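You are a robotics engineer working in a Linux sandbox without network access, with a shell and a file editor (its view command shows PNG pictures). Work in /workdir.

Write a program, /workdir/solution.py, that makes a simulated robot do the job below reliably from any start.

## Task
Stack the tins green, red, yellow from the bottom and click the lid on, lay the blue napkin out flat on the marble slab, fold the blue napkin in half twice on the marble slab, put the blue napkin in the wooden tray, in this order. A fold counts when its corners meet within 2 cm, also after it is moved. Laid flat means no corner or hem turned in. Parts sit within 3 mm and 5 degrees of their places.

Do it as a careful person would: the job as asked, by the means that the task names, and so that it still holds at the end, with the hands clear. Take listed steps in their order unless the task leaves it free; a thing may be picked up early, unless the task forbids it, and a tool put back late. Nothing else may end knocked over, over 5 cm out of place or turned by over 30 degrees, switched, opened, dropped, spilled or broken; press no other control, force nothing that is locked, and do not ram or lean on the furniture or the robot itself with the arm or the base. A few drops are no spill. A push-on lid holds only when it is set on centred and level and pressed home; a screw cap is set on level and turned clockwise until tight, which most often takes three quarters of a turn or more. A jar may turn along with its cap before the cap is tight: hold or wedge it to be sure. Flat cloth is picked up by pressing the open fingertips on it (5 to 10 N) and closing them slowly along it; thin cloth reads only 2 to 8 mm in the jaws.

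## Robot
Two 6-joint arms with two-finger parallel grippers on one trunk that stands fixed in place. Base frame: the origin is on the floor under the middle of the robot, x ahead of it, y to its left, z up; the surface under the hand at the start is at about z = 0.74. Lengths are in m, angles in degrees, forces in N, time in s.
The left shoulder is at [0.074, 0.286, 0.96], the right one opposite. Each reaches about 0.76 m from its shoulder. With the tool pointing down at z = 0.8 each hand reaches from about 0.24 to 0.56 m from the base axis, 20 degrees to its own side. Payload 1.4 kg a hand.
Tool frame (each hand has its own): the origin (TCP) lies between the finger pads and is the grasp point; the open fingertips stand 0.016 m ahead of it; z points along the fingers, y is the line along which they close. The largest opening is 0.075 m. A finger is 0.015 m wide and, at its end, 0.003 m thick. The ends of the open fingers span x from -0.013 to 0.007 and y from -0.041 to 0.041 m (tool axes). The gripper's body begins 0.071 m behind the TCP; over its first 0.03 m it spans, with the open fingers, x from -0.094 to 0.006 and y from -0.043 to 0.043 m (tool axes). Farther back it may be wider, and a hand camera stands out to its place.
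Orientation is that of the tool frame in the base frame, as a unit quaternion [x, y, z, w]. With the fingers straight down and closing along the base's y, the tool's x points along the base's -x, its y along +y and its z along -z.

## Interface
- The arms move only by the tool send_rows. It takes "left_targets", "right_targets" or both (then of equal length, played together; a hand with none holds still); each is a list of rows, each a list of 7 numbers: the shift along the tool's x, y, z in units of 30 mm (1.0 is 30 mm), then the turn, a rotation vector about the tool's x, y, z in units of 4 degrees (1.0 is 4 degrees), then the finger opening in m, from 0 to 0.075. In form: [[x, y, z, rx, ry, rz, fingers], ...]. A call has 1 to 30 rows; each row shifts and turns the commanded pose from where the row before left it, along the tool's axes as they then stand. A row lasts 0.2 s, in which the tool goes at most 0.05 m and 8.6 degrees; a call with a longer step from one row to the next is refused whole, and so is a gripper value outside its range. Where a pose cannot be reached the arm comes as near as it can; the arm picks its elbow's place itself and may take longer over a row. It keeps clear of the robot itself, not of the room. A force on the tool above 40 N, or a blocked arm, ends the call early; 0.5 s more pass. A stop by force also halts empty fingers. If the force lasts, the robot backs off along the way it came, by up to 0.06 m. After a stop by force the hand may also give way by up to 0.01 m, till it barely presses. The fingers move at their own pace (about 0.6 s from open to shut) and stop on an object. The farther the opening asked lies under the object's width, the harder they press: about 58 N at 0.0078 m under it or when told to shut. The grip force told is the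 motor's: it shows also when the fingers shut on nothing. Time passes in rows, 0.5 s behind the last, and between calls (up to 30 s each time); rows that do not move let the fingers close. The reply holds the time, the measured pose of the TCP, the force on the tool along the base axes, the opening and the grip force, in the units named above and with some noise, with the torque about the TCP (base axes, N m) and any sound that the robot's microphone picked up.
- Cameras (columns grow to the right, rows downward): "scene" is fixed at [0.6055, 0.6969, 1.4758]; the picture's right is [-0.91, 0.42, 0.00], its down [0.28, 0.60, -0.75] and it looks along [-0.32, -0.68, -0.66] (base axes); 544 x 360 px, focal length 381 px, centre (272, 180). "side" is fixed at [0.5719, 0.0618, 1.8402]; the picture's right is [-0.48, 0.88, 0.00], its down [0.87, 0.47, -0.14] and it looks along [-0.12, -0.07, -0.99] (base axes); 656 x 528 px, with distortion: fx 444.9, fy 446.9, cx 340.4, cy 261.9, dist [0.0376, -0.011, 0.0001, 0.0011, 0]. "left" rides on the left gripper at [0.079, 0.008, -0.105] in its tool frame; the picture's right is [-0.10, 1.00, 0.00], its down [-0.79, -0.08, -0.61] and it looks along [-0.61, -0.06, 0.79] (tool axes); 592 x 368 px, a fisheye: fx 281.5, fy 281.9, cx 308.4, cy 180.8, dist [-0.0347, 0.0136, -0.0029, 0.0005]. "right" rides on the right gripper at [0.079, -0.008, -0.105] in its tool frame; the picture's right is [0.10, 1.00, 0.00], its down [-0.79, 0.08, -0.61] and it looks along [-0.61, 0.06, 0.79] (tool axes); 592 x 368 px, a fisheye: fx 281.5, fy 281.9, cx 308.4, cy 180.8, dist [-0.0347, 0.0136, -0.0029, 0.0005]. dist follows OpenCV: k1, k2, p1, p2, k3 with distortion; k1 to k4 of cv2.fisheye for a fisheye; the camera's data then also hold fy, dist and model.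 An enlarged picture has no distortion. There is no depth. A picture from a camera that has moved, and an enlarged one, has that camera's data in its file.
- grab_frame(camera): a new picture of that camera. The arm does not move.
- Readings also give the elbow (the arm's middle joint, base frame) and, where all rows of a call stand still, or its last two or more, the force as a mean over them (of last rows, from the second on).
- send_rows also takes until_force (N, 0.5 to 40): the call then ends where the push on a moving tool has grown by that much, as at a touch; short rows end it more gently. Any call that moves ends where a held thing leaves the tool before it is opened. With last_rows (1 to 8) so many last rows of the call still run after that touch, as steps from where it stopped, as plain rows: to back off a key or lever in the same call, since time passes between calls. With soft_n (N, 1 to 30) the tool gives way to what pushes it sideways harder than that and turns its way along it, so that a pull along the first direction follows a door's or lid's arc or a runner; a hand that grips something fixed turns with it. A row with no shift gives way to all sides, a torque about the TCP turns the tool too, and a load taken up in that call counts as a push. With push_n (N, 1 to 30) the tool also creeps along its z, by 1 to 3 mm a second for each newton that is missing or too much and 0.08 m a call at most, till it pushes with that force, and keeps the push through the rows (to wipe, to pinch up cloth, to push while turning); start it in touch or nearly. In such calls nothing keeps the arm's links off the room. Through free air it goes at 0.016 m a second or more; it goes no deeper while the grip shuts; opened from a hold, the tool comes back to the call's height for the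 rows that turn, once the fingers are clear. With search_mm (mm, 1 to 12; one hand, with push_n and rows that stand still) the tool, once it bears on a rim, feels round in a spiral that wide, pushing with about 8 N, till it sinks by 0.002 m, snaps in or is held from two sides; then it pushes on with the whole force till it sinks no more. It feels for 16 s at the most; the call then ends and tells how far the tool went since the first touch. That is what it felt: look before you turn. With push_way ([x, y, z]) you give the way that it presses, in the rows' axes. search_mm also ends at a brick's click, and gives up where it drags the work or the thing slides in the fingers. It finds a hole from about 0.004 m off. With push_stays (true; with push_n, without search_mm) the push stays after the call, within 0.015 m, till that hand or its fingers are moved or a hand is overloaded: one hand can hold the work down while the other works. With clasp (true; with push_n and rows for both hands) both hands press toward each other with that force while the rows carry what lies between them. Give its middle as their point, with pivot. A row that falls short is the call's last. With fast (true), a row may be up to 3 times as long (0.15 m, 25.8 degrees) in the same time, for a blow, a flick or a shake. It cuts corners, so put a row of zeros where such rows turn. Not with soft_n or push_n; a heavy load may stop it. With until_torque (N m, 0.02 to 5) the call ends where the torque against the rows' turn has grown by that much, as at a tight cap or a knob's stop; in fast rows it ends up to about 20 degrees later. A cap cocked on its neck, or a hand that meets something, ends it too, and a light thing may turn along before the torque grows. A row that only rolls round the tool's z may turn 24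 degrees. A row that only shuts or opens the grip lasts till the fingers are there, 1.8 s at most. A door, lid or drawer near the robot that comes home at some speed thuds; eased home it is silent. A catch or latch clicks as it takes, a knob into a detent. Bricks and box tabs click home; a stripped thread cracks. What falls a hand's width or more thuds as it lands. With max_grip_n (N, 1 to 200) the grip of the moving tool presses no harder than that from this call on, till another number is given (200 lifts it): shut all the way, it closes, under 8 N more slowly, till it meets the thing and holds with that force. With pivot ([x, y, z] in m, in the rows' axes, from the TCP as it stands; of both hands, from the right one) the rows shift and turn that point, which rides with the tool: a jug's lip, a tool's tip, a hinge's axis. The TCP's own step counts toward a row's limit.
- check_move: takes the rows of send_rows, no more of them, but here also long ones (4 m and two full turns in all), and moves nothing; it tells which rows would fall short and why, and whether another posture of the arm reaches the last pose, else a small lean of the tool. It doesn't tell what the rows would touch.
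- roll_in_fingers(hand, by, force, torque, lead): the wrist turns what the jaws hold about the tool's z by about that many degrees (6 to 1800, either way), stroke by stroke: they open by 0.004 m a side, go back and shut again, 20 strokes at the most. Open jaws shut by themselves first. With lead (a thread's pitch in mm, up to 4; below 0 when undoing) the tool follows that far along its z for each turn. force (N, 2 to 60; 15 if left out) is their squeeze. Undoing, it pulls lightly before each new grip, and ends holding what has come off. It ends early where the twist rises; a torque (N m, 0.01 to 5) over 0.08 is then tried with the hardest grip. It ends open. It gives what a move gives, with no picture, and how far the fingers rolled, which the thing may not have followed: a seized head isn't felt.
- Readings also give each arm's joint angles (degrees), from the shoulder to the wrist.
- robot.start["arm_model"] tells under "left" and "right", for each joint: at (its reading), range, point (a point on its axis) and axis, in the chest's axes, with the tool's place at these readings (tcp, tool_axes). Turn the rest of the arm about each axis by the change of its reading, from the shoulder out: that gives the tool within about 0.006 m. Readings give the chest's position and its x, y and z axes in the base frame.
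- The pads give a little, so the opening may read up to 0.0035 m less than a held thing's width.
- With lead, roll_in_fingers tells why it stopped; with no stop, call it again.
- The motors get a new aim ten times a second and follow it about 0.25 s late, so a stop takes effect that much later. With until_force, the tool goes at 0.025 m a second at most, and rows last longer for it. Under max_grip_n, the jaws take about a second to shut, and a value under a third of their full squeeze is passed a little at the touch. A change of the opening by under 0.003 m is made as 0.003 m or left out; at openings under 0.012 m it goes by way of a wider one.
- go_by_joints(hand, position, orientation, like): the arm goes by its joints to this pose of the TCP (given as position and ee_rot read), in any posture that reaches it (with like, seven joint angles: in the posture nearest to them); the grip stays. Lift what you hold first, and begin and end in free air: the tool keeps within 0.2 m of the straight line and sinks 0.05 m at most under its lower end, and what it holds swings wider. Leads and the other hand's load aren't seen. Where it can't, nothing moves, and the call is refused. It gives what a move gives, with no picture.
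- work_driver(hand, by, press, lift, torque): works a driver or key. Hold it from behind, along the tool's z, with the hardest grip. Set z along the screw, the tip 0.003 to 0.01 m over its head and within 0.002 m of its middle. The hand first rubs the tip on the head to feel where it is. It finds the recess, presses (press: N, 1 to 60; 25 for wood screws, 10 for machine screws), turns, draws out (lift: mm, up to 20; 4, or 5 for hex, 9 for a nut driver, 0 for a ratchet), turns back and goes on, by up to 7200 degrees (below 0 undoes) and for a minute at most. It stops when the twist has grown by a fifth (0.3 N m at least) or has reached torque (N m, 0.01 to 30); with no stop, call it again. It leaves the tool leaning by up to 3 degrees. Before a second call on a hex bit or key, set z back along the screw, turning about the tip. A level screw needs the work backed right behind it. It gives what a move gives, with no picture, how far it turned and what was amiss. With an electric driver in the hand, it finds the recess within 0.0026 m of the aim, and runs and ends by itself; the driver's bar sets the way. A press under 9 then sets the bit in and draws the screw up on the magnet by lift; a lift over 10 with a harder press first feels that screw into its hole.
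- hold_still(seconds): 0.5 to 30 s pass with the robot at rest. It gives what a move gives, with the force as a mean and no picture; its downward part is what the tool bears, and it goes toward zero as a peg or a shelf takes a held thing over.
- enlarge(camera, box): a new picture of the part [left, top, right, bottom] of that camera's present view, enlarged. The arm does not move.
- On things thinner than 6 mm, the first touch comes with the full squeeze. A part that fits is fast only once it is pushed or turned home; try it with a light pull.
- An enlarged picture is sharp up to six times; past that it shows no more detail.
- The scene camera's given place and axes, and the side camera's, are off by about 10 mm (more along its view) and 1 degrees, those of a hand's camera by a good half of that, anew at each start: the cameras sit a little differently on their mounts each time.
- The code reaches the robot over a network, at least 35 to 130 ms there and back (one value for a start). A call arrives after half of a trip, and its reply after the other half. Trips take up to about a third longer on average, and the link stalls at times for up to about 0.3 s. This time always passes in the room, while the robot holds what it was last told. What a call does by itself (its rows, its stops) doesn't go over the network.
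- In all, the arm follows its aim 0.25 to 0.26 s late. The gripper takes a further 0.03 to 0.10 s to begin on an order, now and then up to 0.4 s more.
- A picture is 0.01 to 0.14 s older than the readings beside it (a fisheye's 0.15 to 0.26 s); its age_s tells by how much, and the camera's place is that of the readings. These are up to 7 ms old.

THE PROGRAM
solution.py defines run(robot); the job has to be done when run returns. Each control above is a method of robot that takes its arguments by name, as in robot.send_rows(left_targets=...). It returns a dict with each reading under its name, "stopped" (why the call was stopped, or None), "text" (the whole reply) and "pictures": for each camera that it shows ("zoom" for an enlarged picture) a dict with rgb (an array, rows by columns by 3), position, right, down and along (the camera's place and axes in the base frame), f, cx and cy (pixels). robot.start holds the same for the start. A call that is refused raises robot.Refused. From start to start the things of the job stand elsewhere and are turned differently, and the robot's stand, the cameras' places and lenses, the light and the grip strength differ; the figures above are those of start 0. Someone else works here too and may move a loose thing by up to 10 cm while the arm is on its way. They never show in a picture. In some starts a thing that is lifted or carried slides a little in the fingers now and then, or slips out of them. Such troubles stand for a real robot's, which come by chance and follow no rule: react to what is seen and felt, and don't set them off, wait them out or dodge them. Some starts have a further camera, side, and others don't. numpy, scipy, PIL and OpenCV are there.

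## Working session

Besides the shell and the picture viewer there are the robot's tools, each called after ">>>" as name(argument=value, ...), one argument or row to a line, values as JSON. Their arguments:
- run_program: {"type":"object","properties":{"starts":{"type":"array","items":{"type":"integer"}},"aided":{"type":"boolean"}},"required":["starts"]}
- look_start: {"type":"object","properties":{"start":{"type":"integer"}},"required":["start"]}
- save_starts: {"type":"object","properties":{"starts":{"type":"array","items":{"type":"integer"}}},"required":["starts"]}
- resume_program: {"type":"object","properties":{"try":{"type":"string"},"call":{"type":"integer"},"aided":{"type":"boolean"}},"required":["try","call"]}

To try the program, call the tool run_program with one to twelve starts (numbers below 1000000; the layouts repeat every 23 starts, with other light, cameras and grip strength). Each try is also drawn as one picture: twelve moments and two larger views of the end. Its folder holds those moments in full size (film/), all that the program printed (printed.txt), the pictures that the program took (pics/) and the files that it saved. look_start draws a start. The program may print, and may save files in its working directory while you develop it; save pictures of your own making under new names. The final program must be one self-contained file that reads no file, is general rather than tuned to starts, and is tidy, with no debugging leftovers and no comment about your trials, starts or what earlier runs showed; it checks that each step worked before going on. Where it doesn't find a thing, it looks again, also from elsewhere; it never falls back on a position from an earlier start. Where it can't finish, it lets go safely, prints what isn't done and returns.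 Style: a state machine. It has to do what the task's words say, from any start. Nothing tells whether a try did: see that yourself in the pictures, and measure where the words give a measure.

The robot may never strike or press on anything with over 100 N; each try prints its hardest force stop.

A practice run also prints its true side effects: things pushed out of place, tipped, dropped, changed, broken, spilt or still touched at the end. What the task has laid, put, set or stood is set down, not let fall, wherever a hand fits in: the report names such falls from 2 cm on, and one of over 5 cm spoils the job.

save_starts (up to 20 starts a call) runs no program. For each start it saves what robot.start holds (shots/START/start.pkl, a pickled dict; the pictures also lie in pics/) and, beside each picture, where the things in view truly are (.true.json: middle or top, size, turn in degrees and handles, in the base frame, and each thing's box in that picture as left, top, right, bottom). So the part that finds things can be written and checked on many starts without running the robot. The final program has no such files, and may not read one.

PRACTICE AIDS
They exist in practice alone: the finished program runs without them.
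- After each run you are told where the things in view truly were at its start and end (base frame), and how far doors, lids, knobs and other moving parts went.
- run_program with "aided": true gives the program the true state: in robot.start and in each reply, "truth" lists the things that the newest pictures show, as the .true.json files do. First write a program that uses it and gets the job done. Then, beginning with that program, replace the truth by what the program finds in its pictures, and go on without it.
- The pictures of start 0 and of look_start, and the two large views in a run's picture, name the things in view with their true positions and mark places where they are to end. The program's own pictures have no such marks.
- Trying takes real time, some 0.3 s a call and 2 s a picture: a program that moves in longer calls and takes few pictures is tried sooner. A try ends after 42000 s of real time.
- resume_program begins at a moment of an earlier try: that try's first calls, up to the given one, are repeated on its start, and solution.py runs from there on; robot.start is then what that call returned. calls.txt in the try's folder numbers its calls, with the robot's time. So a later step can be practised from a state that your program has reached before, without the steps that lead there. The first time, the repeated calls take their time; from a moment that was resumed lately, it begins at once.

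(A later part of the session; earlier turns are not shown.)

View /workdir/view/v.png

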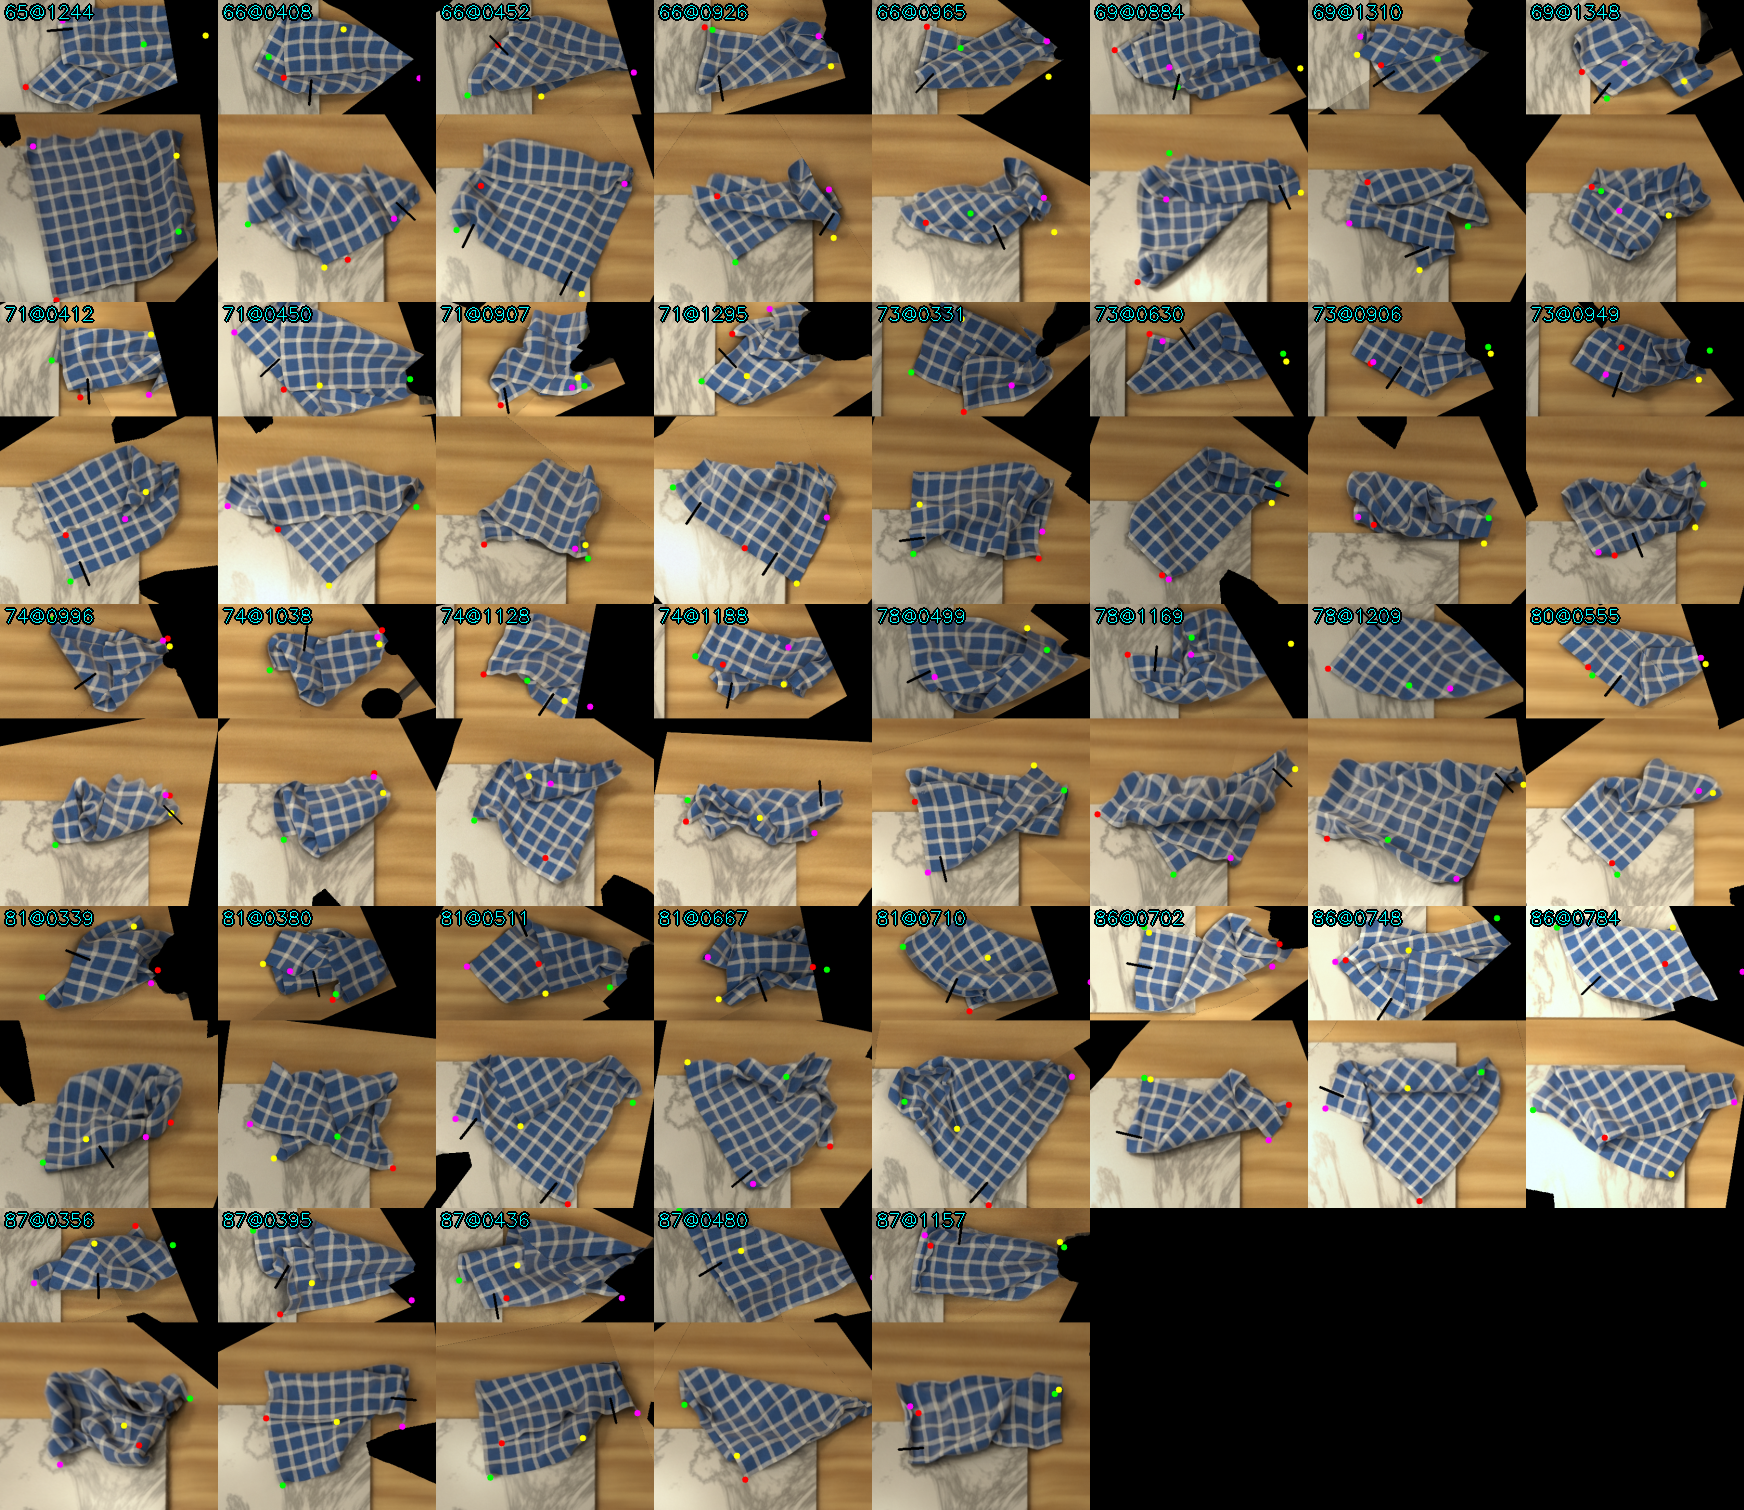

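```bash
cd /workdir && wc -l src/*.py exp/*.py dev/*.py | tail -60 && cat src/e_napkin.py
```

```text
    24 dev/dry2.py
    16 dev/dry3.py
    20 dev/dry4.py
     9 dev/ed.py
     9 dev/f1.py
    12 dev/f1b.py
    15 dev/f1c.py
    23 dev/f2.py
     9 dev/f3.py
    14 dev/f4.py
    29 dev/ff.py
    43 dev/hooks.py
    19 dev/id2.py
    32 dev/jobhooks.py
    18 dev/kin.py
    28 dev/lib.py
     7 dev/m.py
    19 dev/mont.py
    29 dev/n.py
    25 dev/naps.py
    23 dev/r.py
    19 dev/rem.py
    14 dev/seq.py
    15 dev/show.py
    13 dev/summ.py
    15 dev/t.py
    23 dev/t_cloth.py
    11 dev/t_cyc.py
    12 dev/t_edge.py
    13 dev/t_even.py
    19 dev/t_f1.py
    22 dev/t_f1b.py
    13 dev/t_f1c.py
     9 dev/t_f2.py
    15 dev/t_f2b.py
    27 dev/t_f2c.py
    19 dev/t_f2d.py
    20 dev/t_fit.py
    24 dev/t_fold.py
    11 dev/t_iron.py
    23 dev/t_kin.py
    19 dev/t_lane.py
    15 dev/t_low.py
    18 dev/t_low2.py
    15 dev/t_m2.py
    10 dev/t_mid.py
    26 dev/t_relief.py
     6 dev/t_ridge.py
     8 dev/t_sc.py
    22 dev/t_tins.py
    16 dev/t_tip.py
    11 dev/t_tips.py
    10 dev/t_tmp.py
    17 dev/t_tray.py
     8 dev/tm.py
     7 dev/v.py
     5 dev/v1.py
    11 dev/v2.py
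     9 dev/vv.py
  4996 total


def within_reach(middle, sides, reach):
    """Draws a point between the hands towards the robot till neither hand is farther than reach from its arm's foot."""
    limits = [arm.chain.foot[0] + np.sqrt(reach ** 2 - (middle + side - arm.chain.foot)[1] ** 2) for arm, side in sides.items()]
    return np.r_[min(middle[0], *limits), middle[1:]]


class Napkin:
    """The napkin: how it lies, and how it is spread, folded and put away."""

    def __init__(self, rig):
        self.rig, self.hands = rig, ClothHands(rig)
        self.cloth, self.swatches = None, []
        self.spine = -AHEAD

    @property
    def bench(self):
        """The near middle of the place, in reach of both arms, where the napkin is spread."""
        x, y, z = self.rig.slab.centre
        return np.array([max(x - 0.13, 0.29), y - 0.12, z])

    @property
    def mat(self):
        """Where the middle of the flat napkin belongs: wholly on the slab, and as handy for both arms as that allows."""
        centre = self.rig.slab.centre
        return centre + np.clip(level(0.42 * AHEAD - centre), -0.015, 0.015)

    @property
    def board(self):
        """The place nearest to that at which the right hand reaches the far corner too."""
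        return np.minimum(self.mat, [np.inf, 0.21, np.inf])

    @property
    def lane(self):
        """Where the middle of the doubled napkin belongs: easy to lay out and to fold again."""
        x, y, z = self.rig.slab.centre
        return np.array([np.clip(0.385, x - 0.09, x + 0.02), y - 0.015, z])

    # ------------------------------------------------------------ looking

    def ground(self, centre, reach):
        """A plan of the surface that cloth would lie on; it bridges the step round the slab."""
        plan, slab = Plan(centre, reach, 0.001), self.rig.slab
        bridge = slab.centre[2] - np.maximum(slab.beyond(plan.points) - 0.02, 0) / 3
        plan.points[..., 2] = np.maximum(self.rig.on_surface(plan.points)[..., 2], bridge)
        return plan

    def observe(self, centre, radius=0.21):
        """Looks with a free hand till all of the napkin has been seen, but for the end that the right hand may hold."""
        rig, holders, views = self.rig, self.hands.holders, []
        arm = rig.left if holders else rig.nearer(centre)
        if not holders:
            rig.rest(rig.other(arm))
        hidden = disc(centre, radius)
        while len(hidden) > 3 and len(views) < 4:
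            views.append(rig.go_look(arm, rig.on_surface(np.r_[hidden, ring(centre, radius)])))
            for top, width in (post for name, post in rig.posts.items() if name == "lid"):
                views[-1].cover(np.r_[ring(top, width + 0.004), ring(rig.on_surface(top), width + 0.004)])
            self.cloth = Cloth(self.ground(centre, 0.3), views)
            centre, hidden = self.cloth.centre, self.cloth.hidden
            if holders:
                hidden = hidden[hidden[:, 1] > self.cloth.outline[:, 1].max() - 0.15]

    def look_closer(self, arm, spot):
        """Renews the picture of the napkin round a spot by a view from straight above."""
        self.rig.rest(self.rig.other(arm))
        self.cloth = Cloth(self.cloth.plan, [self.rig.go_look(arm, disc(spot, 0.1)), *self.cloth.views])

    def search(self):
        """Finds the napkin where it was last seen, or else round the slab."""
        slab = self.rig.slab.centre
        zones = [slab + [0.1, -0.32, 0], slab, self.bench + 0.2 * AHEAD, slab + [0.1, 0.3, 0], slab + [0, -0.55, 0]]
        for zone in zones if self.cloth is None else [self.cloth.centre, *zones]:
            with contextlib.suppress(Setback):
                return self.observe(zone)
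        raise Setback("the napkin is nowhere in sight")

    def locate_tray(self):
        """Finds the tray where it was last seen, or else round the slab."""
        rig = self.rig
        zones = [rig.slab.centre + [x, y, 0] for x, y in ((0.1, 0.32), (0.2, 0.3), (0, 0.36), (0.1, -0.32))]
        for zone in zones if rig.tray is None else [rig.tray.centre, *zones]:
            zone = at_height(zone, rig.table + TRAY_HEIGHT)
            for _ in range(2):
                view = rig.go_look(rig.nearer(zone), disc(zone, 0.19))
                score, tray = find_tray(view, zone)
                if score > 0.55 and view.shows(tray.outline(4)).mean() > 0.8:
                    rig.tray = tray
                    return
                zone = tray.centre if score > 0.3 else zone
        raise Setback("the wooden tray is not in sight")

    def shows_near_hem(self):
        right, left = self.cloth.near_hem()
        return (0.2 if self.cloth.share > 0.52 else 0.26) < norm(left - right) < 0.335 and self.cloth.share > 0.45

    def has_shape(self, depth, width, slack):
        """Whether the napkin is a rectangle of these measures, with no hem or corner in by more than a slack."""
        corners = self.cloth.corners
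        sides = np.roll(corners, -1, 0) - corners
        border = (corners + np.linspace(0, 1, 12)[:, None, None] * sides).reshape(-1, 3)
        lacks = [depth, width] * 2 - norm(sides)
        return lacks.min() > -0.03 and max(lacks.max(), self.cloth.gaps(border).max()) < slack

    def is_nearly_flat(self):
        return self.cloth.share > 0.82 and self.has_shape(NAPKIN_SIDE, NAPKIN_SIDE, 0.085)

    def is_flat(self):
        return self.has_shape(0.307, 0.307, 0.011) and self.cloth.share > 0.995

    def is_halved(self):
        return self.cloth.evenness > 0.47 and (self.has_shape(0.154, 0.311, 0.025) or self.has_shape(0.311, 0.154, 0.025))

    def lies_at(self, place):
        return norm(level(self.cloth.centre - place)) < 0.025 and abs(self.skew_to(self.rig.slab)) < 0.12

    def is_on_slab(self):
        return self.rig.slab.beyond(self.cloth.outline).max() < 0.003

    def is_quartered(self):
        return self.cloth.evenness > 0.47 and self.has_shape(0.154, 0.154, 0.025)

    def is_folded(self):
        return self.is_halved() or self.is_quartered()

    def is_in_tray(self):
        return self.rig.tray.beyond(self.cloth.outline).max() < 0

    # ------------------------------------------------------------ spreading

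    def best_bite(self, arm, costs, keenness):
        """The bite at the point of the outline where these costs and those of the pinch are least."""
        cloth = self.cloth
        costs = costs + 30 * np.maximum(arm.distance(cloth.outline) - 0.6, 0)
        options = [(costs[i], Bite(cloth.outline[i], cloth.inward[i], keenness)) for i in np.argsort(costs)[:80:4]]
        return min(options, key=lambda option: option[0] + self.hands.plan_pinches({arm: option[1]})[1])[1]

    def corner_bite(self, arm):
        """A bite on a hem beside what looks most like a free corner."""
        cloth = self.cloth
        merits = 3 * cloth.cornerness + 8 * norm(cloth.outline - cloth.centre)
        tips = merits == ndimage.maximum_filter1d(merits, 21, mode="wrap")
        merits = merits[tips] + self.rig.random.normal(0, 0.3, tips.sum())
        costs = (50 * np.abs(cdist(cloth.outline, cloth.outline[tips]) - 0.03) - merits).min(1)
        return self.best_bite(arm, costs - cloth.hemness, 0.7)

    def take_corner(self, arm, peel=False):
        """Takes hold near a corner. To peel, and of a folded napkin, it takes the top layer alone, so that folds fall open."""
        cloth, random = self.cloth, self.rig.random
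        if self.is_folded():
            corner, inward = self.folded[0], unit(legs_of(self.folded)[0].sum(0))
        elif peel:
            best = np.argmax(cloth.cornerness - 10 * np.maximum(arm.distance(cloth.outline) - 0.6, 0))
            corner, inward = cloth.outline[best], cloth.inward[best]
        else:
            return self.hands.pinch({arm: self.corner_bite(arm)})
        bites = {arm: Bite.astride(corner + random.uniform(0.05, 0.062) * inward, yawed(np.pi / 4) @ inward, 0.042, 3.0)}
        self.hands.touch(bites, 6)
        self.hands.gather(bites, 0.009)

    def is_in_reach(self):
        return self.rig.right.distance(self.folded[0] if self.is_folded() else self.cloth.outline).min() < 0.62

    def fetch(self):
        """Brings the napkin into the right arm's reach."""
        arm = self.rig.left
        self.rig.rest(self.rig.right)
        self.take_corner(arm)
        self.hands.carry({arm: [arm.tip + 0.15 * UP, self.rig.slab.centre + 0.36 * UP, self.bench + [0.08, 0, 0.04]]})
        self.hands.release([arm])

    def draw_out(self, peel):
        """Lets the napkin hang from the right hand and drags it out to the right, so that a corner trails."""
        rig, arm, slab = self.rig, self.rig.right, self.rig.slab.centre
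        start = np.array([self.bench[0] + 0.06, min(slab[1] + 0.13, 0.19), slab[2] + 0.42])
        end = rig.on_surface(start - min(0.52, start[1] + 0.43) * LEFT) + 0.03 * UP
        rig.rest(rig.left)
        self.take_corner(arm, peel)
        self.hands.carry({arm: [arm.tip + 0.15 * UP, at_height((arm.tip + start) / 2, start[2] - 0.01), *drape(start, end)]})
        self.observe(end + 0.31 * LEFT, 0.15)

    def stretch(self):
        """Takes a hem well up from the trailing corner with the left hand and lays the napkin away, folded askew."""
        rig, cloth = self.rig, self.cloth
        spokes = norm(cloth.outline - cloth.outline[norm(cloth.outline - rig.right.tip).argmax()])
        self.hands.pinch({rig.left: self.best_bite(rig.left, 25 * np.abs(spokes - 0.13) - 1.5 * cloth.hemness, 1.0)})
        span = norm(rig.left.tip - rig.right.tip) + 0.02
        sides = {rig.left: span / 2 * LEFT, rig.right: -span / 2 * LEFT}
        end = within_reach(self.bench + 0.28 * AHEAD + 0.04 * UP, sides, 0.7)
        way = drape(self.bench + 0.27 * UP, end)
        self.hands.carry({arm: [arm.tip + 0.12 * UP, *way + side] for arm, side in sides.items()})
        self.hands.release(sides)
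        self.observe(end + [-0.1, 0.04, 0], 0.23)

    def put_down(self):
        """Lowers whatever the hands still hold onto the bench and lets go."""
        hands = self.hands
        hands.holders = [arm for arm in hands.holders if hands.holds_cloth(arm)]
        if hands.holders:
            try:
                middle = np.mean([arm.tip for arm in hands.holders], axis=0)
                if middle[2] > self.bench[2] + 0.07:
                    for arm in set(self.rig.arms) - set(hands.holders):
                        self.rig.rest(arm)
                    hands.carry({arm: [arm.tip - middle + self.bench + [0.12, 0, 0.04]] for arm in hands.holders})
            finally:
                hands.release(hands.holders)

    # ------------------------------------------------------------ laying flat

    def take_near_hem(self, goal):
        """Pinches the near hem with both hands; returns their offsets from its middle once it runs across, and the twist to that."""
        rig = self.rig
        right, left = self.cloth.near_hem()
        along = unit(level(left - right))
        inward, twist = np.cross(along, UP), np.pi / 2 - bearing(along)
        plans = []
        for insets in itertools.product((0.038, 0.052, 0.066), repeat=2):
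            bites = {rig.left: Bite(left - insets[0] * along, inward), rig.right: Bite(right + insets[1] * along, inward)}
            sides = {arm: (bite.edge - (left + right) / 2) @ along * LEFT for arm, bite in bites.items()}
            for arm, side in sides.items():
                bites[arm].later = self.hands.overturn(arm, goal + side, twist)
            plans.append((self.hands.plan_pinches(bites)[1] + 20 * sum(insets), bites, sides))
        _, bites, sides = min(plans, key=lambda plan: plan[0])
        self.hands.pinch(bites)
        return sides, twist

    def lay_flat(self):
        """Lets the napkin hang by its near hem beyond the slab and draws it out towards the robot."""
        slab = self.rig.slab.centre
        end = slab - (NAPKIN_SIDE / 2 - 0.03) * AHEAD + 0.028 * UP
        taut = min((NAPKIN_SIDE + 0.015) / norm(np.subtract(*self.cloth.near_hem())), 1.1)
        sides, twist = self.take_near_hem(end)
        top = within_reach(slab + 0.26 * AHEAD + 0.31 * UP, sides, 0.74)
        way = np.array([top, *drape(top - 0.05 * UP, end + 0.03 * AHEAD), end])
        self.hands.carry({arm: [arm.tip + 0.14 * UP, *way + taut * side] for arm, side in sides.items()}, twist, 0.9, 0.04)
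        self.hands.release(sides)
        self.observe(slab, 0.23)

    def skew_to(self, square):
        """The least twist that sets the napkin's sides along those of a square."""
        near_right, far_right, far_left, near_left = self.cloth.corners
        return wrap(square.yaw - bearing(far_right + far_left - near_right - near_left), np.pi / 2)

    def slide_to(self, place, twist, force=6):
        middle = self.cloth.corners.mean(0)
        self.hands.slide(middle, place, twist, bearing(place - middle), np.array([0.02, 0, 0.05, -0.05]) * self.cloth.share, force)
        self.spine = yawed(twist) @ self.spine
        self.observe(place, norm(self.cloth.corners - middle).max() + 0.015)

    def worst_flaw(self):
        """Where the napkin falls shortest of its square: that spot of the outline, the side's outward direction, and by how much."""
        cloth = self.cloth
        sides = np.roll(cloth.box, -1, 0) - cloth.box
        border = cloth.box[:, None] + np.linspace(0.02, 0.98, 25)[:, None] * sides[:, None]
        gaps = cloth.gaps(border.reshape(-1, 3)).reshape(4, -1) + np.maximum(0.305 - np.roll(norm(sides), 1), 0)[:, None]
        side = (gaps.max(1) + 2 * gaps.mean(1) + self.rig.random.normal([0, 0.002, -0.004, 0], 0.002)).argmax()
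        spot = cloth.outline[norm(cloth.outline - border[side, gaps[side].argmax()]).argmin()]
        return spot, unit(np.cross(sides[side], UP)), gaps[side].max()

    def scrape(self):
        """Slides the worst side off a free edge of the slab and back, so that the edge turns out what is tucked under."""
        slab, (_, side, gap) = self.rig.slab, self.worst_flaw()
        outward = max(slab.outward([0, 2, 3]), key=lambda way: way @ (side + 0.3 * AHEAD))
        twist = wrap(bearing(outward) - bearing(side))
        beyond = slab.centre + min(0.065 + max(1.7 * gap, 0.04), 0.17) * outward - 0.025 * abs(twist) * LEFT
        self.hands.slide(self.cloth.corners.mean(0), beyond, twist, bearing(side), [0, 0.05, -0.05, 0.1, -0.1])
        self.hands.slide(beyond, slab.centre, 0.0, bearing(slab.centre - beyond), [0.1, 0.05, 0, -0.05, -0.1])
        self.observe(slab.centre, 0.23)

    def sweep(self):
        """Brushes outward over the worst flaw, to turn out what lies folded on top."""
        spot, _, gap = self.worst_flaw()
        inward = unit(self.cloth.inward[norm(self.cloth.outline - spot) < 0.015].sum(0))
        self.hands.sweep(self.rig.nearer(spot), spot + min(gap + 0.025, 0.055) * inward, -inward)
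        self.observe(self.cloth.centre, 0.23)

    def slack_line(self):
        """The right and left corner of a hem that lies in waves, or else of a diagonal that is shorter than the other, if any."""
        spans = cdist(self.cloth.corners, self.cloth.corners)
        lacks = {(0, 3): NAPKIN_SIDE - spans[0, 3], (1, 2): NAPKIN_SIDE - spans[1, 2],
                 (0, 2): spans[1, 3] - spans[0, 2], (1, 3): spans[0, 2] - spans[1, 3]}
        return next((line for line, lack in lacks.items() if lack > 0.006), None)

    def smooth(self):
        """Pulls the slack line taut."""
        cloth, (right, left) = self.cloth, self.slack_line()
        spots = {arm: cloth.tip(i) + 0.013 * legs_of(cloth.corners)[i].sum(0) for arm, i in zip(self.rig.arms, (left, right))}
        taut = 1.032 * NAPKIN_SIDE * (np.sqrt(2) if left - right == 2 else 1)
        self.hands.pull_apart(spots, taut - norm(cloth.tip(left) - cloth.tip(right)))
        self.observe(cloth.centre, 0.23)

    # ------------------------------------------------------------ folding

    def take_middle_line(self, along, later):
        """Pinches up both ends of the middle line. Like the pale hem, it is the edge of a stripe, by which the hands find it."""
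        rig, cloth, across = self.rig, self.cloth, np.cross(along, UP)
        beside = np.sign(cloth.hem_tint(-across) - cloth.hem_tint(across)) * STRIPE_WIDTH / 2 * across
        inward = {rig.left: -along, rig.right: along}
        ends = cloth.outline[np.abs((cloth.outline - cloth.corners.mean(0)) @ across) < 0.015]
        spots = {arm: np.median(ends[(ends - cloth.centre) @ way < 0], 0) + 0.008 * way for arm, way in inward.items()}

        def shift(views, arm, point):
            return nearest_stripe(views, point + beside + 0.009 * inward[arm], across)

        bites = {arm: Bite.astride(spot + shift(cloth.views, arm, spot), across, 0.028) for arm, spot in spots.items()}
        for arm, bite in bites.items():
            bite.later = later[arm]
        self.hands.touch(bites, 7, lambda arm: shift([rig.snapshot(arm, ring(arm.tip, 0.05))], arm, arm.tip))
        self.hands.gather(bites)

    def mismatch(self, index, swatch, *others):
        """How far the top layer's corner, which a swatch shows, lies from a corner of the folded napkin and from other points."""
        self.look_closer(self.rig.nearer(self.folded[index]), self.folded[index])
        corner, legs = self.folded[index], legs_of(self.folded)[index]
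        found, fit = swatch.find(self.cloth.views, corner + 0.002 * UP, legs if self.is_quartered() else legs[::-1])
        return norm(level(found - [corner, *others])).max() if fit > 0.75 else np.inf

    def fold_once(self):
        """Lifts the napkin by its middle line and lays the hanging halves out together; returns by how much their corners miss."""
        rig, hands, corners = self.rig, self.hands, self.cloth.corners
        self.swatches = [Swatch(self.cloth.views, *corner) for corner in zip(corners, legs_of(corners))]
        middle, along = corners.mean(0), unit(corners[2:].sum(0) - corners[:2].sum(0))
        sides = {rig.left: 0.15 * LEFT, rig.right: -0.15 * LEFT}
        top, twist = self.lane + [0.19, 0, 0.16], np.pi / 2 - bearing(along)
        rise = np.array([at_height(0.6 * middle + 0.4 * top, top[2] - 0.01), top])
        descent = np.r_[drape(top - [0.07, 0, 0.028], self.lane + [-0.055, 0, 0.015], 0.85), [self.lane + [-0.06, 0, 0.013]]]
        self.take_middle_line(along, {arm: hands.stiff_carry(arm, descent[-1:] + side, yawed(twist)) for arm, side in sides.items()})
        hands.carry({arm: [arm.tip + 0.05 * UP, *rise + side] for arm, side in sides.items()}, twist)
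        rig.wait(1.0)
        hands.carry({arm: descent + side for arm, side in sides.items()}, 0.0, 0.6)
        hands.release(sides)
        self.spine = -AHEAD
        self.observe(self.lane, 0.2)
        return max(self.mismatch(0, self.swatches[1]), self.mismatch(1, self.swatches[2]))

    @property
    def folded(self):
        """The folded napkin's corners on the slab's level, anticlockwise, ending with those of its last fold."""
        corners = at_height(self.cloth.corners, self.rig.slab.centre[2])
        return np.roll(corners, -np.argmax(unit(np.roll(corners, -1, 0) - corners) @ np.cross(self.spine, UP)), 0)

    def overhangs(self):
        """Whether the doubled napkin's near corners stick out from the slab enough for a grip, and too little to droop."""
        near, far = self.folded[:2]
        return 0.0125 < self.rig.slab.beyond(near) < 0.022 and abs(bearing(far - near) - 0.5) < 0.2

    def slide_out(self):
        """Turns the doubled napkin askew, and slides it till its near corners overhang the slab's right edge."""
        slab, corners = self.rig.slab, self.folded
        twist = slab.yaw + np.radians(30) - bearing(corners[1] - corners[0])
        overhang = -0.02 if abs(twist) > 0.25 else 0.02 if slab.beyond(corners[0]) < 0.018 else 0.016
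        goal = slab.centre + np.array([max(0.36 - slab.centre[0], -0.1), slab.side / 2 + overhang]) @ slab.outward([0, 3])
        self.slide_to(goal - yawed(twist) @ (corners[0] - corners.mean(0)), twist)
        self.look_closer(self.rig.right, self.folded[0])

    def see_lower_corner(self, guess):
        """Looks from the left hand, past the lifted end, at the far end; returns its right corner and that corner's legs.

        Waves in the right hem mislead so low a view, so the corner is measured off from the crease.
        """
        middle = guess + [0.06, 0.08, 0]
        cloth = Cloth(self.ground(middle, 0.14), [self.rig.look(self.rig.left, disc(middle, 0.2))])
        front = cloth.outline[:, 0] > cloth.outline[:, 0].max() - 0.04
        corner = max(cloth.outline[front], key=lambda point: point @ (AHEAD - LEFT))
        start, end = fit_line(cloth.outline[front & (cloth.inward[:, 0] < -0.8)], corner, corner + 0.12 * LEFT)
        legs = unit([np.cross(UP, end - start), end - start])
        back, leftward = legs @ (cloth.outline - start).T
        tip, crease = leftward[np.argmin(2.5 * back + leftward)], leftward[back < 0.02].max()
        return start + np.clip(crease - 0.148, tip - 0.006, tip + 0.015) * legs[1], legs

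    def fold_twice(self):
        """Turns the near end over onto the far one, held at its corners and at its crease; returns by how much the corners miss."""
        rig, hands, slab = self.rig, self.hands, self.rig.slab
        near, far, _, crease_end = corners = self.folded
        (onward, leftward), _, _, (crease, _) = legs_of(corners)
        goal = np.r_[max(0.46, slab.centre[0]), slab.centre[1] - 0.125, slab.centre[2]]
        slants = {rig.right: hands.scoop(rig.right, near, legs_of(corners)[0], goal), rig.left: -0.85}
        inward = yawed(slants[rig.left]) @ crease
        hands.pinch({rig.left: Bite(crease_end + 0.021 * (crease - leftward) - 0.03 * inward, inward, 20.0, 0.03,
                                    np.radians((3, 1.5, 4.5)[hands.misses % 3]), hands.overturn(rig.left, goal + 0.14 * LEFT, 1.0))})
        gathered = {rig.left: [-0.007, 0.007], rig.right: [-0.001, 0.003]}
        holds = {arm: level(arm.tip - near) @ np.linalg.pinv([onward, leftward]) + gathered[arm] for arm in rig.arms}
        hands.turn_over({arm: goal + [0, hold[1], 0] for arm, hold in holds.items()}, slants, AHEAD, 0.025,
                        [[-0.18, 0.04, 50], [-0.19, 0.09, 60], [-0.19, 0.13, 70], [-0.19, 0.175, 80],
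                         [-0.15, 0.17, 90], [-0.115, 0.15, 100], [-0.09, 0.125, 110], [-0.07, 0.1, 115]])
        corner, legs = self.see_lower_corner(goal)
        hands.turn_over({arm: corner + hold @ legs for arm, hold in holds.items()}, slants, -legs[0], 0.015,
                        [[-0.06, 0.08, 120], [-0.04, 0.05, 120], [-0.022, 0.028, 120], [-0.008, 0.01, 120]])
        hands.release(rig.arms)
        self.spine = legs[0]
        self.observe(corner + NAPKIN_SIDE / 4 * legs.sum(0), 0.13)
        return self.mismatch(0, self.swatches[0], corner)

    # ------------------------------------------------------------ putting away

    @property
    def trayward(self):
        """The direction along the tray's sides that leads from the slab into it."""
        return max(self.rig.tray.outward(np.arange(4)), key=lambda out: out @ (self.rig.tray.centre - self.rig.slab.centre))

    def line_up(self):
        """Slides the packet to where the slab lies straight before the tray, and turns its last fold that way."""
        slab, tray, corners = self.rig.slab, self.rig.tray, self.folded
        twist = wrap(bearing(self.trayward) - bearing(corners[2:].mean(0) - corners.mean(0)))
        place = tray.centre - (self.trayward @ (tray.centre - slab.centre) - 0.06) * self.trayward
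        self.slide_to(slab.centre + np.clip(level(place - slab.centre), -0.11, 0.11), twist, 10)

    def put_away(self):
        """Pinches the packet across its last fold and draws it over the rim, that fold first; returns by how much its corners miss."""
        rig, tray = self.rig, self.rig.tray
        arm, corners, onward = rig.nearer(tray.centre), self.folded, self.trayward
        edge = corners[2:].mean(0)
        spoke = edge - corners.mean(0)
        twist = wrap(bearing(onward) - bearing(spoke))
        end = at_height(tray.centre + (norm(spoke) - 0.008) * onward, rig.table + TRAY_FLOOR + 0.01)
        way = end + np.array([[-0.26, 0.025], [-0.2, 0.045], [-0.14, 0.055], [-0.09, 0.05], [-0.045, 0.035], [0, 0]]) @ [onward, UP]
        way = way[(way - edge) @ onward >= min((end - edge) @ onward, 0)]
        bite = Bite(edge, -unit(spoke), 20.0, 0.022 + 0.003 * (self.hands.misses % 3), np.radians(8),
                    self.hands.stiff_carry(arm, way, yawed(twist)))
        self.hands.pinch({arm: bite})
        self.hands.carry({arm: [arm.tip + 0.02 * UP + 0.01 * onward, *way]}, twist, 0.0, 0.015, 100)
        self.hands.release([arm])
        self.spine = onward
        self.observe(tray.centre, 0.16)
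        return self.mismatch(0, self.swatches[0])
```

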